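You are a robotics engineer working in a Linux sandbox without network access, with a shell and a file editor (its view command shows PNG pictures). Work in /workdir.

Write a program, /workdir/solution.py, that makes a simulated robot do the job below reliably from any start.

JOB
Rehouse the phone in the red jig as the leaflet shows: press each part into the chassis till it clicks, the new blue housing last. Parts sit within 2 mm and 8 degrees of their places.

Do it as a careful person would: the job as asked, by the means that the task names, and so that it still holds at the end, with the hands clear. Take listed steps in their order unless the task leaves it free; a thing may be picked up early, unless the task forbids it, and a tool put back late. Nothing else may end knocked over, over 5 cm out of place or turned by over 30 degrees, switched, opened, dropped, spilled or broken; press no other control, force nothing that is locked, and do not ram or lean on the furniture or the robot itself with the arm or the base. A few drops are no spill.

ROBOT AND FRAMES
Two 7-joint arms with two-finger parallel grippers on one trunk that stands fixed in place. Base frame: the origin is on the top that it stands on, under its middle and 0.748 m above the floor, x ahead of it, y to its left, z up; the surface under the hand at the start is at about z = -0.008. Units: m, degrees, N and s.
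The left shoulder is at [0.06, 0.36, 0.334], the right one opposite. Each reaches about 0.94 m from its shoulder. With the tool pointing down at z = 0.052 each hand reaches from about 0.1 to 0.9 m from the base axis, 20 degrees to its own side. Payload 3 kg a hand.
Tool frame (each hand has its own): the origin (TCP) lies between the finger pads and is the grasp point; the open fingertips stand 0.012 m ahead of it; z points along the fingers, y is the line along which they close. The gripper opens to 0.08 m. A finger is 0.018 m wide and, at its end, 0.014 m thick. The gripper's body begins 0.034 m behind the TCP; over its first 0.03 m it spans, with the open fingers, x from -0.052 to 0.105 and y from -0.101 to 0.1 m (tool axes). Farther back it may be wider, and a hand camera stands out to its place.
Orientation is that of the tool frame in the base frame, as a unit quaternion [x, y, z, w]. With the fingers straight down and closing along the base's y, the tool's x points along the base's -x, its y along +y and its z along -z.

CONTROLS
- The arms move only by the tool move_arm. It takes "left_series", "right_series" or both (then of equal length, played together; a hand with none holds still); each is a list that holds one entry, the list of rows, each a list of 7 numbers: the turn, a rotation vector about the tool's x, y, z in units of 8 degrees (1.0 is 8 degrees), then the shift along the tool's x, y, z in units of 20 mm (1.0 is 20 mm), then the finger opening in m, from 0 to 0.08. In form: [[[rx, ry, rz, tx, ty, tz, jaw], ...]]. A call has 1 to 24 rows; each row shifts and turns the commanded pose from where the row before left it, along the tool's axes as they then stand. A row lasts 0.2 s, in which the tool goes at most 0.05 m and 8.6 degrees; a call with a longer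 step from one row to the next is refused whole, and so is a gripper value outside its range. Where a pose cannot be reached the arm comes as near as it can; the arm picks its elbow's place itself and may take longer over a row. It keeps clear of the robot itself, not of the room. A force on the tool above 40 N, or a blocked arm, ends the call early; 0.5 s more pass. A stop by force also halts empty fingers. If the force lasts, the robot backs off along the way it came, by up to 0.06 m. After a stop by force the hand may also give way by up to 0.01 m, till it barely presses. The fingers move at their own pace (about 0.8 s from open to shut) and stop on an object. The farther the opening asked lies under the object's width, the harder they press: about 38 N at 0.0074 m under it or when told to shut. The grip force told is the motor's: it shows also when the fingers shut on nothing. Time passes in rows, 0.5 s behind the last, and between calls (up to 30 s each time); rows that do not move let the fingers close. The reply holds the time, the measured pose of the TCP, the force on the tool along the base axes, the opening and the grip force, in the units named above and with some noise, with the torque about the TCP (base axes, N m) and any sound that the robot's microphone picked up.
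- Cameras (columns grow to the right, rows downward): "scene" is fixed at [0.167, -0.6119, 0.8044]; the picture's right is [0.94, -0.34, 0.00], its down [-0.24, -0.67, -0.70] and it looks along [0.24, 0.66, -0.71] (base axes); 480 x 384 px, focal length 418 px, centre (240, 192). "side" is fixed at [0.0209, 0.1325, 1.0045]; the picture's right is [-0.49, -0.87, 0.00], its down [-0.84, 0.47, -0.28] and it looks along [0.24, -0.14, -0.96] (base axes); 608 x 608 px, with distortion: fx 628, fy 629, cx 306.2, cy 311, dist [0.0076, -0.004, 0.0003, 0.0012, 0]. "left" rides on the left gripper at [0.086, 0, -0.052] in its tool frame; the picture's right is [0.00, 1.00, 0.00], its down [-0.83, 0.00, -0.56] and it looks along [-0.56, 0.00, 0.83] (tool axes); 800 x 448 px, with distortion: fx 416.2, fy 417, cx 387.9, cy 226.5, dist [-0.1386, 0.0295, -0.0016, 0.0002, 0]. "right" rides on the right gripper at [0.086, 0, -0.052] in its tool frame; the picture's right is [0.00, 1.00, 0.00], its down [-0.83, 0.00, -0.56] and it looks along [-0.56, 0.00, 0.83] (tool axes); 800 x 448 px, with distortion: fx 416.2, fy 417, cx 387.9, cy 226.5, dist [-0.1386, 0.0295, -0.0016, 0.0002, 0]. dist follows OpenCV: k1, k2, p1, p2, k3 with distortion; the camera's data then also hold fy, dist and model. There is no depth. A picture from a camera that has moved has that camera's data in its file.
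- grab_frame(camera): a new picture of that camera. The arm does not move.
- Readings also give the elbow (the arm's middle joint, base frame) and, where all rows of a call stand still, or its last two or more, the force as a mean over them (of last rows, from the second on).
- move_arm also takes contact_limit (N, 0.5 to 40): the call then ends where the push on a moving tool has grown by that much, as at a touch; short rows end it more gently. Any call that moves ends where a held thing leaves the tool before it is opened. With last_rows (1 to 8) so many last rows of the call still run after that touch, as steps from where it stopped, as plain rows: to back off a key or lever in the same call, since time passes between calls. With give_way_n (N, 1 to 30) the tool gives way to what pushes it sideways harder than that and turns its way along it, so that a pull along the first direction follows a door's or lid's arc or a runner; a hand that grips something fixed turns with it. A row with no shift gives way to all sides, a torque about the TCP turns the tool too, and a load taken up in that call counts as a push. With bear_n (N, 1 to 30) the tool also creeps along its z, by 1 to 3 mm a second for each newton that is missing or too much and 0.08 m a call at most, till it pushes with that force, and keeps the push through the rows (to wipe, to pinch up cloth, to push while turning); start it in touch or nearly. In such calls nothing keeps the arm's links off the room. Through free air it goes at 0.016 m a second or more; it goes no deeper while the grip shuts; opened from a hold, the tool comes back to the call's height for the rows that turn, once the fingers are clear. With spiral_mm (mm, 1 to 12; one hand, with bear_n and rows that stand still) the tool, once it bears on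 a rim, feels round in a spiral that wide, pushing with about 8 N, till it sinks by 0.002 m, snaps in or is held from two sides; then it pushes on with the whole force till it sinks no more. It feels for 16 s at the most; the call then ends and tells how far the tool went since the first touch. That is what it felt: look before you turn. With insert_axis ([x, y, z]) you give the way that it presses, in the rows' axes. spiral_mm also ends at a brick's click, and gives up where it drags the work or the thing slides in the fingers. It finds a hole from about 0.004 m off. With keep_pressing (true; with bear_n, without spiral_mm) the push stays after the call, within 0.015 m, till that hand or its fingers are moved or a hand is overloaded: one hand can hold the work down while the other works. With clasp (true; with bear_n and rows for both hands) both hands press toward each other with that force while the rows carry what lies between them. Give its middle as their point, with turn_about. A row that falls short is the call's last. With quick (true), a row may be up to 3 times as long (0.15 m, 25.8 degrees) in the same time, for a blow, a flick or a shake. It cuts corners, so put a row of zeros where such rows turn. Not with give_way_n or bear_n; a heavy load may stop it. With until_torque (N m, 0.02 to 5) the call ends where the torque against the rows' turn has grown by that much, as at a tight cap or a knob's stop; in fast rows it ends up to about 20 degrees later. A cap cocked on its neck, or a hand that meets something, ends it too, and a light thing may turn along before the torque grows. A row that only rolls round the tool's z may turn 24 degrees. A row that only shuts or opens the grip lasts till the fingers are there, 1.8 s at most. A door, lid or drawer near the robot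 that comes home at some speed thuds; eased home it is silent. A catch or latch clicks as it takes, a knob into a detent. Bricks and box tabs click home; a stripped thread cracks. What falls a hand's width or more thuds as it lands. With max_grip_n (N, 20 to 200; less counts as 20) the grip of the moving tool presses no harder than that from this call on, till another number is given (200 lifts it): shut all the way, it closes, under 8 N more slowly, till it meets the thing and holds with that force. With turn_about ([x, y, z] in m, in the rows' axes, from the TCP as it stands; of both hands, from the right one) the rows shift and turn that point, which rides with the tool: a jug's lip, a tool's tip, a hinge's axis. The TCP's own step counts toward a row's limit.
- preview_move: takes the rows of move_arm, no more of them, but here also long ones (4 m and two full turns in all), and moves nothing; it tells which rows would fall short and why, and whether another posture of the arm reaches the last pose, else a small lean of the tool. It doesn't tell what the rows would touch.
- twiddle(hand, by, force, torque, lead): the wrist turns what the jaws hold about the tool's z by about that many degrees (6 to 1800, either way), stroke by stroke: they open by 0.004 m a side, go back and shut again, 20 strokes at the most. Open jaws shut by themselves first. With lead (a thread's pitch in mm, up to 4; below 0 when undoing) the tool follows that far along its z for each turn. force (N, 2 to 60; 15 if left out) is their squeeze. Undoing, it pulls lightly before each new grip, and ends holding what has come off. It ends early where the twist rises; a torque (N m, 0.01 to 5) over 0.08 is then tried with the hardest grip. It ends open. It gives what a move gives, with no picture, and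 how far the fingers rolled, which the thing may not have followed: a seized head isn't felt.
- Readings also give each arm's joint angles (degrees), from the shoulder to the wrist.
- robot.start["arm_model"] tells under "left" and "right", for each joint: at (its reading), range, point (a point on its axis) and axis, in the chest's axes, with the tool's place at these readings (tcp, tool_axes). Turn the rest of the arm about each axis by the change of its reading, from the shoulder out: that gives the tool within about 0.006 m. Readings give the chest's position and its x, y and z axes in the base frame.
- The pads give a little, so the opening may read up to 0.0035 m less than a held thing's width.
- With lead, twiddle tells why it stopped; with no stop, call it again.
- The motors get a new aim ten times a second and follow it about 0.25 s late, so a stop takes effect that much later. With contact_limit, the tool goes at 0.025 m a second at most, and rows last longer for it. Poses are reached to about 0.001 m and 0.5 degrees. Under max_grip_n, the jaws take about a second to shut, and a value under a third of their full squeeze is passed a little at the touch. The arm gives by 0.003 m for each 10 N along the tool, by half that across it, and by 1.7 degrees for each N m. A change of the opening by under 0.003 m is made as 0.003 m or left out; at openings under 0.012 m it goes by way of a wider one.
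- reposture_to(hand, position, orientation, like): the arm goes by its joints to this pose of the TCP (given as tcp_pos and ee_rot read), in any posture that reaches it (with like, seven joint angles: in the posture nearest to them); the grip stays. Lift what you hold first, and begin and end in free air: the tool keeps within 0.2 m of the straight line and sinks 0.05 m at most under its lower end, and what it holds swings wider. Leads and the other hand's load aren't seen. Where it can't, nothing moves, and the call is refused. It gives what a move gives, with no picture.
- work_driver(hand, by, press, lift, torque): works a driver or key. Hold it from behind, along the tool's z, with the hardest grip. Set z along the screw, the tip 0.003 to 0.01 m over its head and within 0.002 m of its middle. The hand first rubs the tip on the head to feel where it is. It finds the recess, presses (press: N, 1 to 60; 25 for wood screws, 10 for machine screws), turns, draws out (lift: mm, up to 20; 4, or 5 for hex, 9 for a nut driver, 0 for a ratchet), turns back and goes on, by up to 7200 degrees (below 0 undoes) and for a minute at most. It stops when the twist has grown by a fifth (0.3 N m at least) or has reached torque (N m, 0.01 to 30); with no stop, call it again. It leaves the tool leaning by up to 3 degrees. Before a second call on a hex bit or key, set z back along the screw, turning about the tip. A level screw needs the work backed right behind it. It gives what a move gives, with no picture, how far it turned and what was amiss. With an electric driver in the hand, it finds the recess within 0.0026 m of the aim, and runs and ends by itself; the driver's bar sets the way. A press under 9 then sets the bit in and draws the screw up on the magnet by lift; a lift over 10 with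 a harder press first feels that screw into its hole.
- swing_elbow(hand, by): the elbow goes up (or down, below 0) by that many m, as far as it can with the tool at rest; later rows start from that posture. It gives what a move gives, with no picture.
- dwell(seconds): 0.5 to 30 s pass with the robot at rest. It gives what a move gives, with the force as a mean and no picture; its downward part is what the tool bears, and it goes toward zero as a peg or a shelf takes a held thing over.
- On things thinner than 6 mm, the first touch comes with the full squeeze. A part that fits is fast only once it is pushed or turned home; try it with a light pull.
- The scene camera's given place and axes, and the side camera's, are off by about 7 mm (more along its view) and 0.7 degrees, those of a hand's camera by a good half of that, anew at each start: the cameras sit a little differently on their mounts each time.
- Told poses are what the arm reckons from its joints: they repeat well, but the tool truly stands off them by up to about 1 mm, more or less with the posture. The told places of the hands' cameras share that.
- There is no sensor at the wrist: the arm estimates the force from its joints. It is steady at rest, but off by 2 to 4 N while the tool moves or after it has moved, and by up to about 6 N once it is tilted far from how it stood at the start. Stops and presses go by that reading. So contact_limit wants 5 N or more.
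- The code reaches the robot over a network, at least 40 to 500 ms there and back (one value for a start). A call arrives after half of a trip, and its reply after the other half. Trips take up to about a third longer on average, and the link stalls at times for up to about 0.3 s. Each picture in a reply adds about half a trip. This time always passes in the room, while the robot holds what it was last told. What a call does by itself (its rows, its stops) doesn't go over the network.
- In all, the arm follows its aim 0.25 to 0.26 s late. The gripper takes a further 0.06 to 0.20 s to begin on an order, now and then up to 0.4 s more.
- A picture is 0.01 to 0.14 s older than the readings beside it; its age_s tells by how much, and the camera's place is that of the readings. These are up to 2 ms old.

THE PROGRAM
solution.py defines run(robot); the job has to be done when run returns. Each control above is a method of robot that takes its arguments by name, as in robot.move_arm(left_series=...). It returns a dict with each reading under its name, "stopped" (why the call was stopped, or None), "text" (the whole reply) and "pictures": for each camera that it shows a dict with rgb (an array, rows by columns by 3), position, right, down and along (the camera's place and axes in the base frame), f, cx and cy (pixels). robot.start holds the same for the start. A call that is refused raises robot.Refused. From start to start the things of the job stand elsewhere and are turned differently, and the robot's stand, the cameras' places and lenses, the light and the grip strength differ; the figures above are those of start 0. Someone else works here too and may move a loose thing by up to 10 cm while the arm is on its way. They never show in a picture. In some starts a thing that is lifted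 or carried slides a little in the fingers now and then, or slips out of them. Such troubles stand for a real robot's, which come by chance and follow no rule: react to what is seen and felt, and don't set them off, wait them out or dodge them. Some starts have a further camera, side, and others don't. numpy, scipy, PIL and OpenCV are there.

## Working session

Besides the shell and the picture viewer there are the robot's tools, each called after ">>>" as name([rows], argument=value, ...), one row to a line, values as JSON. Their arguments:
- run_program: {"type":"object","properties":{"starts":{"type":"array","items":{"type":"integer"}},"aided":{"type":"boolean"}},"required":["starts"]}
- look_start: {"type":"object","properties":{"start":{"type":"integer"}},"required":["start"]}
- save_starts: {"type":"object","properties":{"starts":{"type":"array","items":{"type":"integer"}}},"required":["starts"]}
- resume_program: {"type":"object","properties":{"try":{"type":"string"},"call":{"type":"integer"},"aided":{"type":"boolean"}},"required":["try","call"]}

Start 0 reads:
clock: 0.0
left_tcp_pos: [0.6208, 0.2738, 0.3388]
left_ee_rot: [-0.001, 1.0, 0.001, 0.0]
left_ft_force: [0.0, 0.0, 0.0]
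left_moment: [0.0, 0.0, 0.0]
left_finger_gap: 0.0799
left_gripper_force: 0.1
left_joint angles: [5.2, 3.1, 3.6, 113.7, -0.3, 63.2, 9.1]
left_elbow: [0.1581, 0.3459, 0.6448]
right_tcp_pos: [0.4606, -0.2485, 0.2352]
right_ee_rot: [0.002, 1.0, 0.0, -0.001]
right_ft_force: [0.0, 0.0, 0.0]
right_moment: [0.0, 0.0, 0.0]
right_finger_gap: 0.0799
right_gripper_force: 0.1
right_joint angles: [6.8, -14.5, 9.0, 150.2, 3.3, 44.3, 13.2]
right_elbow: [0.058, -0.347, 0.66]
chest position: [-0.0001, 0.0, 0.334]
chest axes: [[1.0, 0.0, 0.0], [0.0, 1.0, 0.0], [0.0, 0.0, 1.0]]
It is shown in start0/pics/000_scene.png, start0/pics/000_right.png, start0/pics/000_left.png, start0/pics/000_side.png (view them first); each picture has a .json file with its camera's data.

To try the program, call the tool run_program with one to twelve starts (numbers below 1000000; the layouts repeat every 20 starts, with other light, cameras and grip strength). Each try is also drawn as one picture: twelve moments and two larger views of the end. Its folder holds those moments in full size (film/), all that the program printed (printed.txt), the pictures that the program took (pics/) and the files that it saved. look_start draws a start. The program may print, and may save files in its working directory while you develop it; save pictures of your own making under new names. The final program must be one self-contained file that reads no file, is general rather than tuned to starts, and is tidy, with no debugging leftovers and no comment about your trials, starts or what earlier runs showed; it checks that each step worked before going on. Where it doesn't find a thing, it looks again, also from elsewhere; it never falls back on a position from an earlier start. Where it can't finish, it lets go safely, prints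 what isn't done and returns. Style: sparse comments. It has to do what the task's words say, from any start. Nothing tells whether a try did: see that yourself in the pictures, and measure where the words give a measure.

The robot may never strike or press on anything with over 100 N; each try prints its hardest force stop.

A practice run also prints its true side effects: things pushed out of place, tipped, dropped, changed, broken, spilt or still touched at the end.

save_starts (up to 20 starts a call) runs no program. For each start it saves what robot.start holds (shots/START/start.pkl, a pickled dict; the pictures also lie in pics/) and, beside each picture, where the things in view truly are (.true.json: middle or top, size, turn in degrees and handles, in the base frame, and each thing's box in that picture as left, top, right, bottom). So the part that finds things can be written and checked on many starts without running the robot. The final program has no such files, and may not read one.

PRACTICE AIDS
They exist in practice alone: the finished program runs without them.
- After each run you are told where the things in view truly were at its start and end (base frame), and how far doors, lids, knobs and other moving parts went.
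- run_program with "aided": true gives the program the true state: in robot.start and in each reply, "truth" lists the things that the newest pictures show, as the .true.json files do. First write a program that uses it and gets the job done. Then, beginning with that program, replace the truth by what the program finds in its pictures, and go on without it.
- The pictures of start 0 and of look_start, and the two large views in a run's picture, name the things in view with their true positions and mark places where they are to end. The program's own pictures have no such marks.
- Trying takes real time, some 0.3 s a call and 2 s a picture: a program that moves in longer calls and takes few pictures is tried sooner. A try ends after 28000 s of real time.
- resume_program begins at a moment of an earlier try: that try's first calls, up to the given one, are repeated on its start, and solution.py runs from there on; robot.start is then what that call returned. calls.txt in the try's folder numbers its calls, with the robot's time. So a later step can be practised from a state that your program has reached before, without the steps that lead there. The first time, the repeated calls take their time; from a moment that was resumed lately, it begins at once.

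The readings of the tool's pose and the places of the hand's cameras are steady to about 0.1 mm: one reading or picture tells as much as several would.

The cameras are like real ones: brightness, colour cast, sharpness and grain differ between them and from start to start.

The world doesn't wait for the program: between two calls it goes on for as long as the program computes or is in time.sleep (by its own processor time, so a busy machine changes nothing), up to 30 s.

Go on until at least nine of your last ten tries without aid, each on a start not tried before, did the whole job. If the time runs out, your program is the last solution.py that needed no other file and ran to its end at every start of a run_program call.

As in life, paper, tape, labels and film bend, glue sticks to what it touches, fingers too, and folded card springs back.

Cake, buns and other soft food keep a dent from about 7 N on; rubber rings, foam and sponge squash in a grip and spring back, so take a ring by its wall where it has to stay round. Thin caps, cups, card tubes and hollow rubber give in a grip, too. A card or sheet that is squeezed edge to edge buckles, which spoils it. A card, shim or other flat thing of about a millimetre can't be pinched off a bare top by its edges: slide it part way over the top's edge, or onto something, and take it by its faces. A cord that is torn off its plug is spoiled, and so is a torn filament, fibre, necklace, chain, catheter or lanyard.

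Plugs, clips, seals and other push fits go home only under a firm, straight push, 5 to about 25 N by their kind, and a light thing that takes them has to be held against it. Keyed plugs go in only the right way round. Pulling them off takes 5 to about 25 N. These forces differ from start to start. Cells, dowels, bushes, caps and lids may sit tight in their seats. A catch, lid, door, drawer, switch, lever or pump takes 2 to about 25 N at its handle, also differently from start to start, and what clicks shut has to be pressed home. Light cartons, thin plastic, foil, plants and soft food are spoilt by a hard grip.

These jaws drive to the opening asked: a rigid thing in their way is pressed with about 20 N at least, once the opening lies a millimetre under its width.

```bash
cd /workdir; ls -laR . | head -50; for f in start0/pics/*.json; do echo $f; cat $f; echo; done; nproc; free -g
```

```text
.:
total 16
drwxr-xr-x  4 agent agent 4096 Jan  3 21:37 .
drwxr-xr-x 22 root  root  4096 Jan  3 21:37 ..
drwxr-xr-x  2 agent agent 4096 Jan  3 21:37 pics
drwxr-xr-x  3 agent agent 4096 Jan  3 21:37 start0

./pics:
total 8
drwxr-xr-x 2 agent agent 4096 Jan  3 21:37 .
drwxr-xr-x 4 agent agent 4096 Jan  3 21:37 ..

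./start0:
total 12
drwxr-xr-x 3 agent agent 4096 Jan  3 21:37 .
drwxr-xr-x 4 agent agent 4096 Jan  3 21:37 ..
drwxr-xr-x 2 agent agent 4096 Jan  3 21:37 pics

./start0/pics:
total 1724
drwxr-xr-x 2 agent agent   4096 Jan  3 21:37 .
drwxr-xr-x 3 agent agent   4096 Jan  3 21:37 ..
-rw-r--r-- 1 agent agent    274 Jan  1  1970 000_left.json
-rw-r--r-- 1 agent agent 406733 Jan  1  1970 000_left.png
-rw-r--r-- 1 agent agent    274 Jan  1  1970 000_right.json
-rw-r--r-- 1 agent agent 478662 Jan  1  1970 000_right.png
-rw-r--r-- 1 agent agent    194 Jan  1  1970 000_scene.json
-rw-r--r-- 1 agent agent 269986 Jan  1  1970 000_scene.png
-rw-r--r-- 1 agent agent    274 Jan  1  1970 000_side.json
-rw-r--r-- 1 agent agent 579522 Jan  1  1970 000_side.png
start0/pics/000_left.json
{"position": [0.5329, 0.2732, 0.3905], "right": [-0.0028, 1.0, 0.0017], "down": [0.8279, 0.0014, 0.5609], "along": [0.5609, 0.0029, -0.8279], "f": 416.2, "cx": 387.9, "cy": 226.5, "fy": 417.0, "dist": [-0.1386, 0.0295, -0.0016, 0.0002, 0], "model": "radial", "age_s": 0.021}
start0/pics/000_right.json
{"position": [0.374, -0.2486, 0.288], "right": [0.0029, 1.0, 0.0003], "down": [0.8287, -0.0025, 0.5597], "along": [0.5597, -0.0014, -0.8287], "f": 416.2, "cx": 387.9, "cy": 226.5, "fy": 417.0, "dist": [-0.1386, 0.0295, -0.0016, 0.0002, 0], "model": "radial", "age_s": 0.037}
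start0/pics/000_scene.json
{"position": [0.167, -0.6119, 0.8044], "right": [0.9414, -0.3374, 0.0], "down": [-0.241, -0.6723, -0.7], "along": [0.2362, 0.6589, -0.7142], "f": 418.0, "cx": 240.0, "cy": 192.0, "age_s": 0.112}
start0/pics/000_side.json
{"position": [0.0209, 0.1325, 1.0045], "right": [-0.4893, -0.8721, 0.0], "down": [-0.8381, 0.4703, -0.2764], "along": [0.241, -0.1352, -0.9611], "f": 628.0, "cx": 306.2, "cy": 311.0, "fy": 629.0, "dist": [0.0076, -0.004, 0.0003, 0.0012, 0], "model": "radial", "age_s": 0.12}
2
               total        used        free      shared  buff/cache   available
Mem:               3           0           3           0           0           3
Swap:              0           0           0
```

View /workdir/start0/pics/000_scene.png

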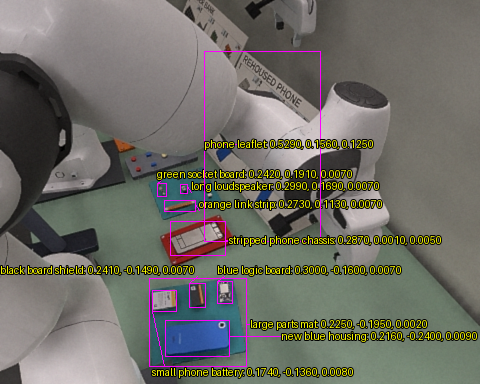

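View /workdir/start0/pics/000_right.png

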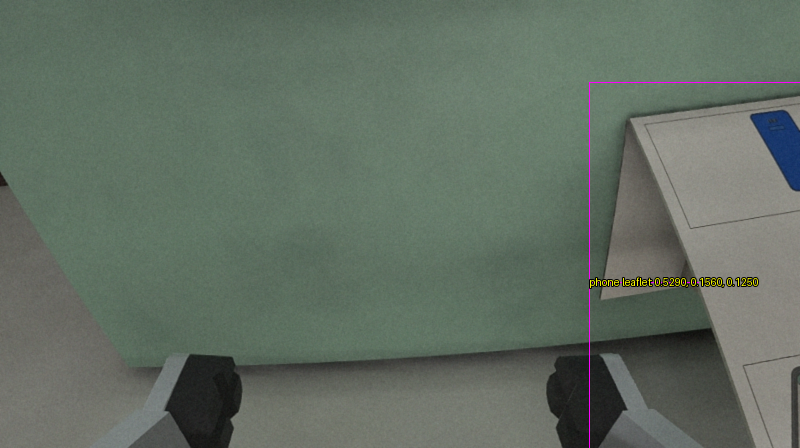

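View /workdir/start0/pics/000_left.png

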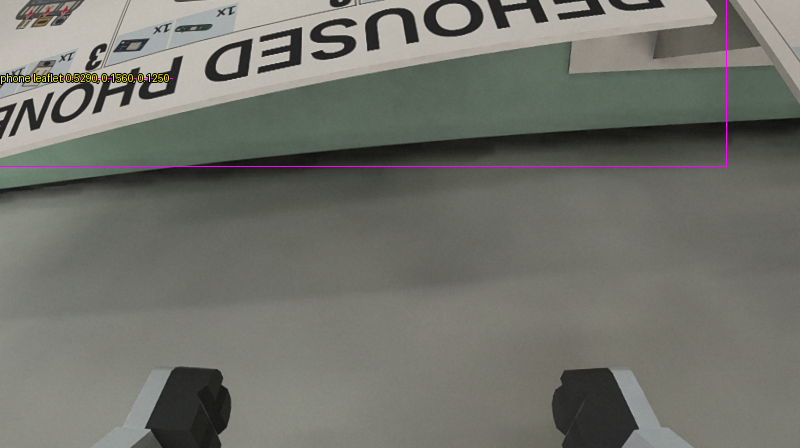

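View /workdir/start0/pics/000_side.png

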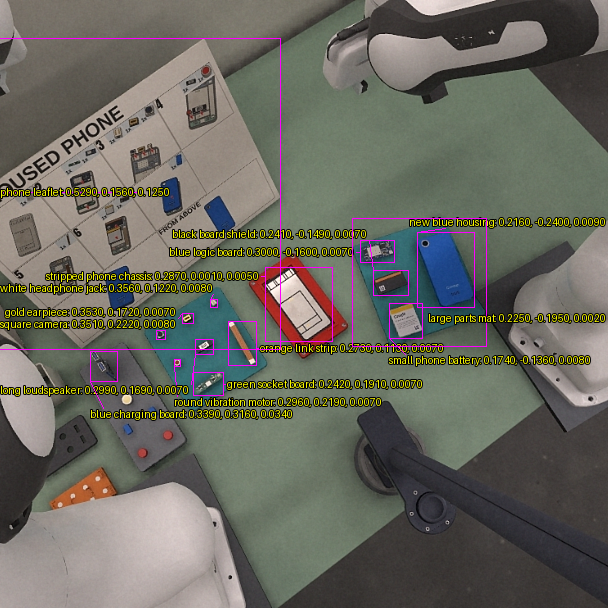

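>>> save_starts(starts=[0,1,2,3,4,5,6,7,8,9,10,11,12,13,14,15,16,17,18,19])

```text
shots/0: start.pkl, pics/000_scene.true.json, pics/000_right.true.json, pics/000_left.true.json, pics/000_side.true.json
shots/1: start.pkl, pics/000_scene.true.json, pics/000_right.true.json, pics/000_left.true.json, pics/000_side.true.json
shots/2: start.pkl, pics/000_scene.true.json, pics/000_right.true.json, pics/000_left.true.json, pics/000_side.true.json
shots/3: start.pkl, pics/000_scene.true.json, pics/000_right.true.json, pics/000_left.true.json, pics/000_side.true.json
shots/4: start.pkl, pics/000_scene.true.json, pics/000_right.true.json, pics/000_left.true.json, pics/000_side.true.json
shots/5: start.pkl, pics/000_scene.true.json, pics/000_right.true.json, pics/000_left.true.json, pics/000_side.true.json
shots/6: start.pkl, pics/000_scene.true.json, pics/000_right.true.json, pics/000_left.true.json, pics/000_side.true.json
shots/7: start.pkl, pics/000_scene.true.json, pics/000_right.true.json, pics/000_left.true.json, pics/000_side.true.json
shots/8: start.pkl, pics/000_scene.true.json, pics/000_right.true.json, pics/000_left.true.json, pics/000_side.true.json
shots/9: start.pkl, pics/000_scene.true.json, pics/000_right.true.json, pics/000_left.true.json, pics/000_side.true.json
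shots/10: start.pkl, pics/000_scene.true.json, pics/000_right.true.json, pics/000_left.true.json, pics/000_side.true.json
shots/11: start.pkl, pics/000_scene.true.json, pics/000_right.true.json, pics/000_left.true.json, pics/000_side.true.json
shots/12: start.pkl, pics/000_scene.true.json, pics/000_right.true.json, pics/000_left.true.json, pics/000_side.true.json
shots/13: start.pkl, pics/000_scene.true.json, pics/000_right.true.json, pics/000_left.true.json, pics/000_side.true.json
shots/14: start.pkl, pics/000_scene.true.json, pics/000_right.true.json, pics/000_left.true.json, pics/000_side.true.json
shots/15: start.pkl, pics/000_scene.true.json, pics/000_right.true.json, pics/000_left.true.json, pics/000_side.true.json
shots/16: start.pkl, pics/000_scene.true.json, pics/000_right.true.json, pics/000_left.true.json, pics/000_side.true.json
shots/17: start.pkl, pics/000_scene.true.json, pics/000_right.true.json, pics/000_left.true.json, pics/000_side.true.json
shots/18: start.pkl, pics/000_scene.true.json, pics/000_right.true.json, pics/000_left.true.json, pics/000_side.true.json
shots/19: start.pkl, pics/000_scene.true.json, pics/000_right.true.json, pics/000_left.true.json, pics/000_side.true.json
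```

>>> look_start(start=1)

```text
clock: 0.0
left_tcp_pos: [0.48, 0.2101, 0.2971]
left_ee_rot: [0.0, 1.0, 0.0, 0.0]
left_ft_force: [0.0, 0.0, 0.0]
left_moment: [0.0, 0.0, 0.0]
left_finger_gap: 0.08
left_gripper_force: 0.1
left_joint angles: [-4.6, -16.4, 23.5, 140.5, 7.9, 54.9, 13.5]
left_elbow: [0.0459, 0.3259, 0.6591]
right_tcp_pos: [0.584, -0.2943, 0.306]
right_ee_rot: [0.001, 1.0, 0.0, 0.0]
right_ft_force: [0.0, 0.0, 0.0]
right_moment: [0.0, 0.0, 0.0]
right_finger_gap: 0.08
right_gripper_force: 0.1
right_joint angles: [3.9, -1.7, 3.2, 124.6, 0.1, 57.1, 7.1]
right_elbow: [0.1321, -0.3501, 0.6521]
chest position: [-0.0, 0.0001, 0.334]
chest axes: [[1.0, -0.0001, 0.0], [0.0001, 1.0, 0.0], [0.0, 0.0, 1.0]]
pictures: runs/002_start1/pics/000_scene.png, runs/002_start1/pics/000_right.png, runs/002_start1/pics/000_left.png, runs/002_start1/pics/000_side.png
```

```bash
cd /workdir; ls shots/0 shots/0/pics; cat shots/0/pics/000_side.true.json; echo; cat shots/0/pics/000_scene.true.json; python3 -c "
import pickle
s=pickle.load(open('shots/0/start.pkl','rb'))
for k,v in s.items():
    if k!='pictures': print(k,v)
for k,v in s['pictures'].items(): print(k,{a:b for a,b in v.items() if a!='rgb'})
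import cv2,scipy,numpy,sys;print(cv2.__version__,scipy.__version__,numpy.__version__,sys.version)
"; pip list 2>/dev/null
```

```text
shots/0:
pics
start.pkl

shots/0/pics:
000_left.json
000_left.png
000_left.true.json
000_right.json
000_right.png
000_right.true.json
000_scene.json
000_scene.png
000_scene.true.json
000_side.json
000_side.png
000_side.true.json
{"time_s": 0.0, "things": [{"name": "blue logic board", "centre": [0.3, -0.16, 0.007], "size": [0.051, 0.027, 0.004], "yaw": -104.0, "tilt": 0, "foot_top_z": [0.005, 0.009], "box": [360, 240, 394, 262]}, {"name": "green socket board", "centre": [0.242, 0.191, 0.007], "size": [0.051, 0.011, 0.004], "yaw": -85.0, "tilt": 0, "foot_top_z": [0.005, 0.009], "box": [193, 372, 223, 395]}, {"name": "square camera", "centre": [0.351, 0.222, 0.008], "size": [0.01, 0.01, 0.007], "yaw": -87.0, "tilt": 0, "foot_top_z": [0.005, 0.012], "box": [156, 330, 165, 339]}, {"name": "gold earpiece", "centre": [0.353, 0.172, 0.007], "size": [0.014, 0.01, 0.005], "yaw": -89.0, "tilt": 0, "foot_top_z": [0.005, 0.01], "box": [182, 313, 193, 323]}, {"name": "white headphone jack", "centre": [0.356, 0.122, 0.008], "size": [0.008, 0.01, 0.005], "yaw": -84.0, "tilt": 0, "foot_top_z": [0.005, 0.01], "box": [210, 299, 217, 307]}, {"name": "round vibration motor", "centre": [0.296, 0.219, 0.007], "size": [0.01, 0.01, 0.004], "yaw": -86.0, "tilt": 0, "foot_top_z": [0.005, 0.009], "box": [174, 359, 180, 366]}, {"name": "long loudspeaker", "centre": [0.299, 0.169, 0.007], "size": [0.028, 0.01, 0.005], "yaw": -88.0, "tilt": 0, "foot_top_z": [0.005, 0.01], "box": [195, 339, 213, 354]}, {"name": "orange link strip", "centre": [0.273, 0.113, 0.007], "size": [0.009, 0.079, 0.004], "yaw": -90.0, "tilt": 0, "foot_top_z": [0.005, 0.009], "box": [228, 321, 256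, 365]}, {"name": "black board shield", "centre": [0.241, -0.149, 0.007], "size": [0.051, 0.027, 0.005], "yaw": -99.0, "tilt": 0, "foot_top_z": [0.005, 0.01], "box": [373, 270, 408, 295]}, {"name": "small phone battery", "centre": [0.174, -0.136, 0.008], "size": [0.04, 0.048, 0.006], "yaw": -101.0, "tilt": 0, "foot_top_z": [0.005, 0.011], "box": [389, 303, 422, 338]}, {"name": "new blue housing", "centre": [0.216, -0.24, 0.009], "size": [0.058, 0.123, 0.008], "yaw": -103.0, "tilt": 0, "foot_top_z": [0.005, 0.013], "box": [417, 232, 474, 307]}, {"name": "phone leaflet", "centre": [0.529, 0.156, 0.125], "size": [0.42, 0.193, 0.265], "yaw": -80.0, "tilt": 0, "foot_top_z": [-0.008, 0.257], "box": [-4, 38, 280, 349]}, {"name": "large parts mat", "centre": [0.225, -0.195, 0.002], "size": [0.17, 0.185, 0.02], "yaw": -101.0, "tilt": 0, "foot_top_z": [-0.008, 0.012], "box": [352, 218, 486, 346]}, {"name": "stripped phone chassis", "centre": [0.287, 0.001, 0.005], "size": [0.058, 0.123, 0.006], "yaw": -84.0, "tilt": 0, "foot_top_z": [0.002, 0.007], "box": [265, 267, 332, 341]}, {"name": "blue charging board", "centre": [0.339, 0.316, 0.034], "size": [0.007, 0.04, 0.077], "yaw": -84.0, "tilt": 2, "foot_top_z": [-0.004, 0.073], "box": [90, 351, 117, 381]}]}
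{"time_s": 0.0, "things": [{"name": "blue logic board", "centre": [0.3, -0.16, 0.007], "size": [0.051, 0.027, 0.004], "yaw": -104.0, "tilt": 0, "foot_top_z": [0.005, 0.009], "box": [217, 281, 232, 303]}, {"name": "green socket board", "centre": [0.242, 0.191, 0.007], "size": [0.051, 0.011, 0.004], "yaw": -85.0, "tilt": 0, "foot_top_z": [0.005, 0.009], "box": [157, 183, 166, 196]}, {"name": "square camera", "centre": [0.351, 0.222, 0.008], "size": [0.01, 0.01, 0.007], "yaw": -87.0, "tilt": 0, "foot_top_z": [0.005, 0.012]}, {"name": "gold earpiece", "centre": [0.353, 0.172, 0.007], "size": [0.014, 0.01, 0.005], "yaw": -89.0, "tilt": 0, "foot_top_z": [0.005, 0.01]}, {"name": "white headphone jack", "centre": [0.356, 0.122, 0.008], "size": [0.008, 0.01, 0.005], "yaw": -84.0, "tilt": 0, "foot_top_z": [0.005, 0.01]}, {"name": "round vibration motor", "centre": [0.296, 0.219, 0.007], "size": [0.01, 0.01, 0.004], "yaw": -86.0, "tilt": 0, "foot_top_z": [0.005, 0.009]}, {"name": "long loudspeaker", "centre": [0.299, 0.169, 0.007], "size": [0.028, 0.01, 0.005], "yaw": -88.0, "tilt": 0, "foot_top_z": [0.005, 0.01], "box": [180, 184, 187, 193]}, {"name": "orange link strip", "centre": [0.273, 0.113, 0.007], "size": [0.009, 0.079, 0.004], "yaw": -90.0, "tilt": 0, "foot_top_z": [0.005, 0.009], "box": [164, 200, 195, 211]}, {"name": "black board shield", "centre": [0.241, -0.149, 0.007], "size": [0.051, 0.027, 0.005], "yaw": -99.0, "tilt": 0, "foot_top_z": [0.005, 0.01], "box": [189, 283, 205, 307]}, {"name": "small phone battery", "centre": [0.174, -0.136, 0.008], "size": [0.04, 0.048, 0.006], "yaw": -101.0, "tilt": 0, "foot_top_z": [0.005, 0.011], "box": [152, 290, 176, 311]}, {"name": "new blue housing", "centre": [0.216, -0.24, 0.009], "size": [0.058, 0.123, 0.008], "yaw": -103.0, "tilt":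 0, "foot_top_z": [0.005, 0.013], "box": [165, 320, 229, 356]}, {"name": "phone leaflet", "centre": [0.529, 0.156, 0.125], "size": [0.42, 0.193, 0.265], "yaw": -80.0, "tilt": 0, "foot_top_z": [-0.008, 0.257], "box": [204, 51, 320, 241]}, {"name": "large parts mat", "centre": [0.225, -0.195, 0.002], "size": [0.17, 0.185, 0.02], "yaw": -101.0, "tilt": 0, "foot_top_z": [-0.008, 0.012], "box": [149, 278, 246, 366]}, {"name": "stripped phone chassis", "centre": [0.287, 0.001, 0.005], "size": [0.058, 0.123, 0.006], "yaw": -84.0, "tilt": 0, "foot_top_z": [0.002, 0.007], "box": [170, 221, 225, 255]}, {"name": "blue charging board", "centre": [0.339, 0.316, 0.034], "size": [0.007, 0.04, 0.077], "yaw": -84.0, "tilt": 2, "foot_top_z": [-0.004, 0.073]}]}stopped None
text clock: 0.0
left_tcp_pos: [0.6208, 0.2738, 0.3388]
left_ee_rot: [-0.001, 1.0, 0.001, 0.0]
left_ft_force: [0.0, 0.0, 0.0]
left_moment: [0.0, 0.0, 0.0]
left_finger_gap: 0.0799
left_gripper_force: 0.1
left_joint angles: [5.2, 3.1, 3.6, 113.7, -0.3, 63.2, 9.1]
left_elbow: [0.1581, 0.3459, 0.6448]
right_tcp_pos: [0.4606, -0.2485, 0.2352]
right_ee_rot: [0.002, 1.0, 0.0, -0.001]
right_ft_force: [0.0, 0.0, 0.0]
right_moment: [0.0, 0.0, 0.0]
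right_finger_gap: 0.0799
right_gripper_force: 0.1
right_joint angles: [6.8, -14.5, 9.0, 150.2, 3.3, 44.3, 13.2]
right_elbow: [0.058, -0.347, 0.66]
chest position: [-0.0001, 0.0, 0.334]
chest axes: [[1.0, 0.0, 0.0], [0.0, 1.0, 0.0], [0.0, 0.0, 1.0]]
clock 0.0
left_tcp_pos [0.6208, 0.2738, 0.3388]
left_ee_rot [-0.001, 1.0, 0.001, 0.0]
left_ft_force [0.0, 0.0, 0.0]
left_moment [0.0, 0.0, 0.0]
left_finger_gap 0.0799
left_gripper_force 0.1
left_joint angles [5.2, 3.1, 3.6, 113.7, -0.3, 63.2, 9.1]
left_elbow [0.1581, 0.3459, 0.6448]
right_tcp_pos [0.4606, -0.2485, 0.2352]
right_ee_rot [0.002, 1.0, 0.0, -0.001]
right_ft_force [0.0, 0.0, 0.0]
right_moment [0.0, 0.0, 0.0]
right_finger_gap 0.0799
right_gripper_force 0.1
right_joint angles [6.8, -14.5, 9.0, 150.2, 3.3, 44.3, 13.2]
right_elbow [0.058, -0.347, 0.66]
chest position [-0.0001, 0.0, 0.334]
chest axes [[1.0, 0.0, 0.0], [0.0, 1.0, 0.0], [0.0, 0.0, 1.0]]
arm_model {'left': {'at': [5.21, 3.06, 3.62, 113.72, -0.34, 63.23, 9.13], 'range': [[-164.0, 164.0], [-99.0, 99.0], [-164.0, 164.0], [6.0, 174.0], [-164.0, 164.0], [-33.0, 179.0], [-209.0, 119.0]], 'point': [[0.06, 0.36, 0.0], [0.06, 0.36, 0.0], [0.0768, 0.3585, 0.3156], [0.1582, 0.3458, 0.3112], [0.5336, 0.2872, 0.2119], [0.5336, 0.2872, 0.2119], [0.6206, 0.2737, 0.1049]], 'axis': [[0.0, 0.0, -1.0], [0.0908, 0.9959, 0.0], [-0.0531, 0.0048, -0.9986], [0.1534, 0.9882, -0.0034], [-0.882, 0.1385, 0.4504], [0.156, 0.9878, 0.0019], [-0.0003, -0.0019, 1.0]], 'slides': [False, False, False, False, False, False, False], 'tcp': [0.6206, 0.2739, 0.0049], 'tool_axes': [[-1.0, -0.0026, -0.0003], [-0.0026, 1.0, 0.0019], [0.0003, 0.0019, -1.0]]}, 'right': {'at': [6.75, -14.52, 8.97, 150.22, 3.31, 44.26, 13.24], 'range': [[-164.0, 164.0], [-99.0, 99.0], [-164.0, 164.0], [6.0, 174.0], [-164.0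, 164.0], [-33.0, 179.0], [-209.0, 119.0]], 'point': [[0.06, -0.36, 0.0], [0.06, -0.36, 0.0], [-0.0187, -0.3693, 0.3059], [0.0581, -0.3473, 0.3264], [0.3752, -0.2685, 0.1084], [0.3752, -0.2685, 0.1084], [0.4608, -0.2485, 0.0012]], 'axis': [[0.0, 0.0, 1.0], [-0.1176, 0.9931, 0.0], [-0.249, -0.0295, 0.9681], [-0.2661, 0.9632, -0.0391], [0.6786, 0.1584, -0.7172], [-0.2261, 0.9741, 0.0012], [-0.0017, 0.0008, -1.0]], 'slides': [False, False, False, False, False, False, False], 'tcp': [0.4606, -0.2485, -0.0988], 'tool_axes': [[-1.0, 0.003, 0.0017], [0.003, 1.0, 0.0008], [-0.0017, 0.0008, -1.0]]}}
scene {'position': array([ 0.167 , -0.6119,  0.8044]), 'right': array([ 0.9414, -0.3374,  0.    ]), 'down': array([-0.241 , -0.6723, -0.7   ]), 'along': array([ 0.2362,  0.6589, -0.7142]), 'f': 418.0, 'cx': 240.0, 'cy': 192.0, 'age_s': 0.112}
right {'position': array([ 0.374 , -0.2486,  0.288 ]), 'right': array([2.9e-03, 1.0e+00, 3.0e-04]), 'down': array([ 0.8287, -0.0025,  0.5597]), 'along': array([ 0.5597, -0.0014, -0.8287]), 'f': 416.2, 'cx': 387.9, 'cy': 226.5, 'fy': 417.0, 'dist': array([-0.1386,  0.0295, -0.0016,  0.0002,  0.    ]), 'model': 'radial', 'age_s': 0.037}
left {'position': array([0.5329, 0.2732, 0.3905]), 'right': array([-0.0028,  1.    ,  0.0017]), 'down': array([0.8279, 0.0014, 0.5609]), 'along': array([ 0.5609,  0.0029, -0.8279]), 'f': 416.2, 'cx': 387.9, 'cy': 226.5, 'fy': 417.0, 'dist': array([-0.1386,  0.0295, -0.0016,  0.0002,  0.    ]), 'model': 'radial', 'age_s': 0.021}
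side {'position': array([0.0209, 0.1325, 1.0045]), 'right': array([-0.4893, -0.8721,  0.    ]), 'down': array([-0.8381,  0.4703, -0.2764]), 'along': array([ 0.241 , -0.1352, -0.9611]), 'f': 628.0, 'cx': 306.2, 'cy': 311.0, 'fy': 629.0, 'dist': array([ 0.0076, -0.004 ,  0.0003,  0.0012,  0.    ]), 'model': 'radial', 'age_s': 0.12}
4.12.0 1.16.1 2.3.5 3.13.15 (main, Aug  5 2026, 12:25:43) [GCC 15.3.0]
```

View /workdir/runs/002_start1/pics/000_side.png

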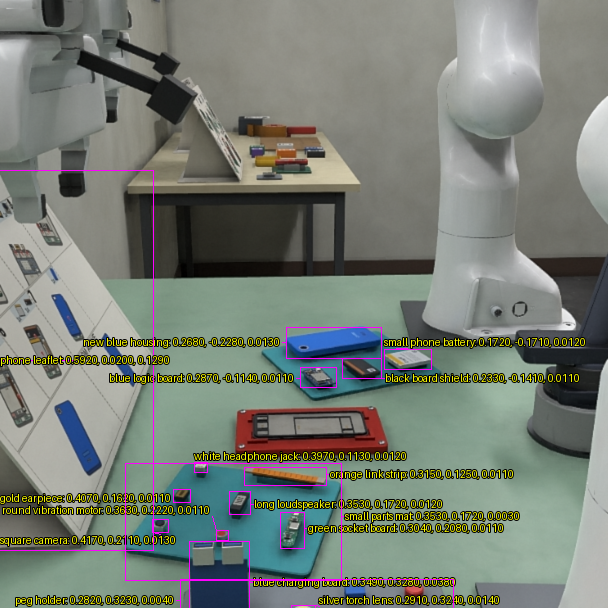

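```bash
cd /workdir; cat > tab.py <<'E'
import json,glob,pickle,numpy as np
T={}
for s in range(20):
    d={}
    for f in glob.glob(f'shots/{s}/pics/*.true.json'):
        for t in json.load(open(f))['things']: d[t['name']]=t
    T[s]=d
names=sorted({n for d in T.values() for n in d})
for n in names:
    print(n)
    if n in ('stripped phone chassis','phone leaflet','large parts mat','small parts mat','blue charging board','new blue housing','square camera'):
      for s in T:
        if n in T[s]:
            t=T[s][n]; print('  ',s,t.get('centre'),t['size'],t['yaw'],t.get('foot_top_z'))
    else:
        a=[T[s][n] for s in T if n in T[s]]
        c=np.array([t['centre'] for t in a]); print('   n',len(a),c.min(0),c.max(0),a[0]['size'],min(t['yaw'] for t in a),max(t['yaw'] for t in a))
for s in range(20):
    st=pickle.load(open(f'shots/{s}/start.pkl','rb'))
    print(s,st['left_tcp_pos'],st['right_tcp_pos'],st['chest position'],[ (k,list(map(float,np.round(v['position'],2)))) for k,v in st['pictures'].items() if k in('scene','side')], st['pictures']['left']['f'],st['pictures']['left']['rgb'].shape)
E
python3 tab.py
```

```text
black board shield
   n 20 [ 0.153 -0.548  0.005] [ 0.316 -0.069  0.014] [0.051, 0.027, 0.005] -123.0 -58.0
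blue charging board
   0 [0.339, 0.316, 0.034] [0.007, 0.04, 0.077] -84.0 [-0.004, 0.073]
   1 [0.349, 0.328, 0.038] [0.007, 0.04, 0.077] -85.0 [0.0, 0.077]
   2 [0.352, 0.367, 0.034] [0.007, 0.04, 0.077] -88.0 [-0.004, 0.073]
   3 [0.356, 0.302, 0.039] [0.007, 0.04, 0.077] -89.0 [0.0, 0.077]
   4 [0.317, 0.323, 0.035] [0.007, 0.04, 0.077] -92.0 [-0.003, 0.074]
   5 [0.378, 0.32, 0.035] [0.007, 0.04, 0.077] -94.0 [-0.004, 0.073]
   6 [0.34, 0.231, 0.033] [0.007, 0.04, 0.077] -96.0 [-0.005, 0.072]
   7 [0.418, 0.356, 0.035] [0.007, 0.04, 0.077] -96.0 [-0.003, 0.074]
   8 [0.398, 0.349, 0.037] [0.007, 0.04, 0.077] -91.0 [-0.002, 0.075]
   9 [0.341, 0.361, 0.032] [0.007, 0.04, 0.077] -87.0 [-0.006, 0.071]
   10 [0.361, 0.284, 0.036] [0.007, 0.04, 0.077] -85.0 [-0.002, 0.075]
   11 [0.354, 0.296, 0.032] [0.007, 0.04, 0.077] -85.0 [-0.006, 0.071]
   12 [0.348, 0.297, 0.037] [0.007, 0.04, 0.077] -86.0 [-0.002, 0.075]
   13 [0.371, 0.345, 0.034] [0.007, 0.04, 0.077] -92.0 [-0.005, 0.072]
   14 [0.384, 0.275, 0.037] [0.007, 0.04, 0.077] -96.0 [-0.001, 0.075]
   15 [0.375, 0.309, 0.041] [0.007, 0.04, 0.077] -86.0 [0.002, 0.079]
   16 [0.375, 0.316, 0.039] [0.007, 0.04, 0.077] -90.0 [0.001, 0.078]
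   17 [0.423, 0.331, 0.036] [0.007, 0.04, 0.077] -94.0 [-0.002, 0.075]
   18 [0.382, 0.268, 0.041] [0.007, 0.04, 0.077] -90.0 [0.002, 0.079]
   19 [0.366, -0.087, 0.036] [0.007, 0.04, 0.077] -86.0 [-0.002, 0.075]
blue logic board
   n 20 [ 0.212 -0.561  0.005] [ 0.372 -0.059  0.014] [0.051, 0.027, 0.004] -128.0 -63.0
blue port bung
   n 2 [0.244 0.265 0.008] [0.284 0.334 0.013] [0.009, 0.015, 0.012] -96.0 -87.0
gold earpiece
   n 20 [ 0.167 -0.246  0.005] [0.407 0.225 0.014] [0.014, 0.01, 0.005] -107.0 -78.0
green socket board
   n 20 [ 0.065 -0.221  0.005] [0.304 0.257 0.014] [0.051, 0.011, 0.004] -103.0 -74.0
large parts mat
   0 [0.225, -0.195, 0.002] [0.17, 0.185, 0.02] -101.0 [-0.008, 0.012]
   8 [0.233, -0.116, 0.005] [0.17, 0.185, 0.02] -97.0 [-0.006, 0.015]
   11 [0.239, -0.18, 0.0] [0.17, 0.185, 0.02] -84.0 [-0.01, 0.011]
   12 [0.261, -0.207, 0.005] [0.17, 0.185, 0.02] -92.0 [-0.006, 0.015]
   15 [0.291, -0.219, 0.009] [0.17, 0.185, 0.02] -113.0 [-0.001, 0.019]
   16 [0.231, -0.212, 0.007] [0.17, 0.185, 0.02] -78.0 [-0.003, 0.018]
   19 [0.224, -0.593, 0.004] [0.17, 0.185, 0.02] -103.0 [-0.006, 0.014]
long loudspeaker
   n 20 [ 0.113 -0.246  0.006] [0.353 0.224 0.014] [0.028, 0.01, 0.005] -106.0 -77.0
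new blue housing
   0 [0.216, -0.24, 0.009] [0.058, 0.123, 0.008] -103.0 [0.005, 0.013]
   1 [0.268, -0.228, 0.013] [0.058, 0.123, 0.008] -65.0 [0.009, 0.018]
   2 [0.262, -0.166, 0.009] [0.058, 0.123, 0.008] -79.0 [0.005, 0.014]
   3 [0.299, -0.238, 0.014] [0.058, 0.123, 0.008] -62.0 [0.01, 0.018]
   4 [0.132, -0.232, 0.01] [0.058, 0.123, 0.008] -100.0 [0.006, 0.014]
   5 [0.282, -0.197, 0.01] [0.058, 0.123, 0.008] -96.0 [0.006, 0.014]
   6 [0.221, -0.305, 0.008] [0.058, 0.123, 0.008] -95.0 [0.004, 0.013]
   7 [0.232, -0.197, 0.01] [0.058, 0.123, 0.008] -119.0 [0.006, 0.015]
   8 [0.227, -0.162, 0.012] [0.058, 0.123, 0.008] -99.0 [0.007, 0.016]
   9 [0.215, -0.179, 0.007] [0.058, 0.123, 0.008] -113.0 [0.003, 0.012]
   10 [0.309, -0.261, 0.011] [0.058, 0.123, 0.008] -65.0 [0.007, 0.016]
   11 [0.244, -0.226, 0.007] [0.058, 0.123, 0.008] -86.0 [0.003, 0.012]
   12 [0.259, -0.253, 0.012] [0.058, 0.123, 0.008] -94.0 [0.007, 0.016]
   13 [0.191, -0.217, 0.009] [0.058, 0.123, 0.008] -92.0 [0.005, 0.013]
   14 [0.155, -0.232, 0.012] [0.058, 0.123, 0.008] -127.0 [0.008, 0.016]
   15 [0.273, -0.262, 0.016] [0.058, 0.123, 0.008] -115.0 [0.012, 0.02]
   16 [0.241, -0.257, 0.014] [0.058, 0.123, 0.008] -80.0 [0.01, 0.019]
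   17 [0.288, -0.219, 0.011] [0.058, 0.123, 0.008] -92.0 [0.007, 0.016]
   18 [0.208, -0.251, 0.016] [0.058, 0.123, 0.008] -105.0 [0.011, 0.02]
   19 [0.214, -0.637, 0.011] [0.058, 0.123, 0.008] -105.0 [0.007, 0.016]
orange link strip
   n 20 [ 0.074 -0.3    0.005] [0.315 0.175 0.014] [0.009, 0.079, 0.004] -108.0 -79.0
peg holder
   n 12 [ 0.249  0.239 -0.002] [0.355 0.367 0.007] [0.084, 0.194, 0.016] -96.0 -85.0
phone leaflet
   0 [0.529, 0.156, 0.125] [0.42, 0.193, 0.265] -80.0 [-0.008, 0.257]
   1 [0.592, 0.02, 0.129] [0.42, 0.193, 0.265] -86.0 [-0.004, 0.261]
   2 [0.537, 0.08, 0.125] [0.42, 0.193, 0.265] -71.0 [-0.008, 0.258]
   3 [0.561, -0.005, 0.129] [0.42, 0.193, 0.265] -81.0 [-0.003, 0.262]
   4 [0.509, -0.019, 0.126] [0.42, 0.193, 0.265] -86.0 [-0.007, 0.258]
   5 [0.529, -0.004, 0.125] [0.42, 0.193, 0.265] -93.0 [-0.007, 0.258]
   6 [0.503, -0.169, 0.124] [0.42, 0.193, 0.265] -88.0 [-0.009, 0.256]
   7 [0.571, 0.067, 0.126] [0.42, 0.193, 0.265] -93.0 [-0.007, 0.259]
   8 [0.519, -0.059, 0.127] [0.42, 0.193, 0.265] -89.0 [-0.006, 0.26]
   9 [0.557, -0.022, 0.123] [0.42, 0.193, 0.265] -79.0 [-0.01, 0.255]
   10 [0.567, 0.064, 0.127] [0.42, 0.193, 0.265] -89.0 [-0.006, 0.26]
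   11 [0.567, -0.123, 0.123] [0.42, 0.193, 0.265] -80.0 [-0.01, 0.255]
   12 [0.504, -0.016, 0.127] [0.42, 0.193, 0.265] -86.0 [-0.006, 0.26]
   13 [0.549, 0.041, 0.124] [0.42, 0.193, 0.265] -85.0 [-0.008, 0.257]
   14 [0.505, -0.035, 0.127] [0.42, 0.193, 0.265] -108.0 [-0.005, 0.26]
   15 [0.599, 0.062, 0.131] [0.42, 0.193, 0.265] -80.0 [-0.001, 0.264]
   16 [0.572, -0.072, 0.13] [0.42, 0.193, 0.265] -94.0 [-0.003, 0.262]
   17 [0.526, 0.0, 0.127] [0.42, 0.193, 0.265] -91.0 [-0.006, 0.26]
   18 [0.57, -0.129, 0.131] [0.42, 0.193, 0.265] -79.0 [-0.002, 0.264]
power bank leaflet
   n 3 [0.524 0.234 0.123] [0.551 0.679 0.129] [0.42, 0.193, 0.265] -89.0 -86.0
round vibration motor
   n 18 [ 0.124 -0.196  0.006] [0.363 0.274 0.014] [0.01, 0.01, 0.004] -104.0 -78.0
silver torch lens
   n 17 [ 0.259 -0.09   0.008] [0.365 0.367 0.016] [0.017, 0.017, 0.012] -96.0 -85.0
small parts mat
   1 [0.353, 0.172, 0.003] [0.145, 0.16, 0.013] -101.0 [-0.004, 0.009]
   6 [0.288, 0.09, -0.002] [0.145, 0.16, 0.013] -91.0 [-0.009, 0.004]
   9 [0.294, 0.212, -0.003] [0.145, 0.16, 0.013] -76.0 [-0.01, 0.003]
   10 [0.324, 0.116, 0.001] [0.145, 0.16, 0.013] -91.0 [-0.006, 0.007]
   17 [0.324, 0.179, 0.001] [0.145, 0.16, 0.013] -102.0 [-0.006, 0.007]
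small phone battery
   n 20 [ 0.084 -0.532  0.006] [ 0.253 -0.061  0.014] [0.04, 0.048, 0.006] -125.0 -60.0
square camera
   0 [0.351, 0.222, 0.008] [0.01, 0.01, 0.007] -87.0 [0.005, 0.012]
   1 [0.417, 0.211, 0.013] [0.01, 0.01, 0.007] -101.0 [0.009, 0.016]
   2 [0.277, 0.252, 0.009] [0.01, 0.01, 0.007] -92.0 [0.005, 0.012]
   3 [0.292, 0.187, 0.013] [0.01, 0.01, 0.007] -98.0 [0.01, 0.017]
   4 [0.178, 0.215, 0.009] [0.01, 0.01, 0.007] -103.0 [0.006, 0.013]
   5 [0.3, 0.208, 0.009] [0.01, 0.01, 0.007] -98.0 [0.006, 0.013]
   6 [0.344, 0.139, 0.008] [0.01, 0.01, 0.007] -91.0 [0.004, 0.011]
   7 [0.363, 0.266, 0.01] [0.01, 0.01, 0.007] -99.0 [0.006, 0.013]
   8 [0.365, 0.237, 0.011] [0.01, 0.01, 0.007] -101.0 [0.007, 0.015]
   10 [0.38, 0.164, 0.011] [0.01, 0.01, 0.007] -91.0 [0.007, 0.014]
   11 [0.362, 0.195, 0.007] [0.01, 0.01, 0.007] -79.0 [0.003, 0.01]
   12 [0.293, 0.195, 0.011] [0.01, 0.01, 0.007] -81.0 [0.007, 0.015]
   13 [0.24, 0.252, 0.008] [0.01, 0.01, 0.007] -79.0 [0.005, 0.012]
   14 [0.295, 0.182, 0.011] [0.01, 0.01, 0.007] -100.0 [0.008, 0.015]
   15 [0.304, 0.194, 0.015] [0.01, 0.01, 0.007] -90.0 [0.012, 0.019]
   16 [0.344, 0.213, 0.014] [0.01, 0.01, 0.007] -86.0 [0.01, 0.017]
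   17 [0.388, 0.216, 0.011] [0.01, 0.01, 0.007] -102.0 [0.007, 0.014]
   18 [0.324, 0.15, 0.015] [0.01, 0.01, 0.007] -105.0 [0.011, 0.018]
   19 [0.274, -0.196, 0.011] [0.01, 0.01, 0.007] -90.0 [0.007, 0.014]
stripped phone chassis
   0 [0.287, 0.001, 0.005] [0.058, 0.123, 0.006] -84.0 [0.002, 0.007]
   8 [0.312, 0.042, 0.007] [0.058, 0.123, 0.006] -91.0 [0.004, 0.01]
   11 [0.299, -0.019, 0.003] [0.058, 0.123, 0.006] -85.0 [0.0, 0.006]
white headphone jack
   n 19 [ 0.156 -0.296  0.006] [0.397 0.167 0.014] [0.008, 0.01, 0.005] -102.0 -76.0
white sleeve
   n 12 [0.355 0.05  0.02 ] [0.465 0.504 0.028] [0.122, 0.054, 0.06] -96.0 -85.0
0 [0.6208, 0.2738, 0.3388] [0.4606, -0.2485, 0.2352] [-0.0001, 0.0, 0.334] [('scene', [0.17, -0.61, 0.8]), ('side', [0.02, 0.13, 1.0])] 416.2 (448, 800, 3)
1 [0.48, 0.2101, 0.2971] [0.584, -0.2943, 0.306] [-0.0, 0.0001, 0.334] [('scene', [0.12, -0.77, 0.63]), ('side', [0.28, 0.79, 0.4])] 416.2 (448, 800, 3)
2 [0.5385, 0.3464, 0.236] [0.6582, -0.1939, 0.3228] [0.0002, -0.0, 0.3341] [('scene', [0.52, 0.79, 0.66]), ('side', [0.22, -0.81, 0.34])] 416.2 (448, 800, 3)
3 [0.6271, 0.2986, 0.2401] [0.5789, -0.3467, 0.305] [-0.0001, 0.0001, 0.334] [('scene', [0.11, -0.77, 0.65]), ('side', [0.27, 0.86, 0.35])] 416.2 (448, 800, 3)
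4 [0.5124, 0.2248, 0.2511] [0.5337, -0.2553, 0.2562] [0.0, 0.0, 0.3338] [('scene', [-0.09, -0.0, 0.88]), ('side', [0.49, 0.76, 0.41])] 416.2 (448, 800, 3)
5 [0.5283, 0.282, 0.2666] [0.6022, -0.1721, 0.24] [-0.0001, 0.0002, 0.334] [('scene', [0.33, 0.74, 0.59]), ('side', [0.06, -0.03, 0.96])] 416.2 (448, 800, 3)
6 [0.5639, 0.1192, 0.2454] [0.4865, -0.4633, 0.2627] [0.0001, -0.0001, 0.3339] [('scene', [0.42, 0.47, 0.75]), ('side', [-0.28, 0.47, 0.45])] 416.2 (448, 800, 3)
7 [0.5979, 0.2671, 0.2457] [0.579, -0.165, 0.2419] [-0.0, -0.0002, 0.3339] [('scene', [0.04, 0.67, 0.61]), ('side', [0.55, 0.8, 0.3])] 416.2 (448, 800, 3)
8 [0.5782, 0.2938, 0.2611] [0.4729, -0.107, 0.2444] [-0.0001, -0.0, 0.3341] [('scene', [0.5, 0.63, 0.73]), ('side', [-0.05, 0.07, 0.94])] 416.2 (448, 800, 3)
9 [0.5622, 0.3594, 0.2408] [0.6422, -0.2255, 0.3374] [-0.0001, -0.0, 0.3339] [('scene', [0.09, -0.66, 0.68]), ('side', [0.02, -1.48, 0.73])] 416.2 (448, 800, 3)
10 [0.5473, 0.1902, 0.268] [0.556, -0.3471, 0.3175] [0.0, 0.0001, 0.3339] [('scene', [0.13, 0.61, 0.62]), ('side', [0.01, -0.84, 0.43])] 416.2 (448, 800, 3)
11 [0.653, 0.1921, 0.3342] [0.4931, -0.2447, 0.3166] [0.0001, -0.0001, 0.334] [('scene', [0.28, -0.62, 0.84]), ('side', [0.03, -1.2, 0.47])] 416.2 (448, 800, 3)
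12 [0.6096, 0.146, 0.2791] [0.488, -0.2925, 0.3413] [-0.0, -0.0, 0.334] [('scene', [-0.09, -0.01, 0.89]), ('side', [0.42, 0.73, 0.38])] 416.2 (448, 800, 3)
13 [0.4735, 0.2956, 0.2818] [0.5733, -0.1572, 0.3248] [-0.0, 0.0002, 0.3342] [('scene', [0.33, 0.81, 0.44]), ('side', [0.07, -0.02, 0.99])] 416.2 (448, 800, 3)
14 [0.5491, 0.1061, 0.2484] [0.5675, -0.3711, 0.2994] [-0.0001, 0.0002, 0.3338] [('scene', [-0.1, 0.0, 0.88]), ('side', [0.64, 0.71, 0.45])] 416.2 (448, 800, 3)
15 [0.5756, 0.1878, 0.2474] [0.4842, -0.3257, 0.2539] [-0.0, 0.0, 0.3341] [('scene', [0.09, -0.68, 0.69]), ('side', [0.45, 1.07, 0.43])] 416.2 (448, 800, 3)
16 [0.554, 0.2219, 0.3408] [0.5389, -0.2366, 0.2521] [-0.0, 0.0001, 0.334] [('scene', [0.3, 0.56, 0.81]), ('side', [0.06, -0.08, 1.01])] 416.2 (448, 800, 3)
17 [0.5263, 0.2068, 0.2853] [0.6223, -0.3141, 0.3418] [0.0001, -0.0001, 0.3339] [('scene', [0.03, -0.81, 0.4]), ('side', [0.65, 0.72, 0.51])] 416.2 (448, 800, 3)
18 [0.5848, 0.1355, 0.2977] [0.5503, -0.2768, 0.2605] [-0.0001, 0.0001, 0.3341] [('scene', [0.59, 0.68, 0.33]), ('side', [0.01, -0.15, 0.94])] 416.2 (448, 800, 3)
19 [0.672, -0.056, 0.2359] [0.0681, -0.7801, 0.2711] [0.0001, -0.0001, 0.3339] [('scene', [0.63, -1.12, 0.73]), ('side', [0.02, -1.28, 0.39])] 416.2 (448, 800, 3)
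```

```bash
cd /workdir; mkdir -p v; python3 -c "
import cv2,numpy as np
for cam in ('scene','side'):
    ims=[cv2.resize(cv2.imread(f'shots/{s}/pics/000_{cam}.png'),(400,320 if cam=='scene' else 400)) for s in range(20)]
    cv2.imwrite(f'v/all_{cam}.jpg',np.vstack([np.hstack(ims[i*5:i*5+5]) for i in range(4)]))
"
```

```text
(no output)
```

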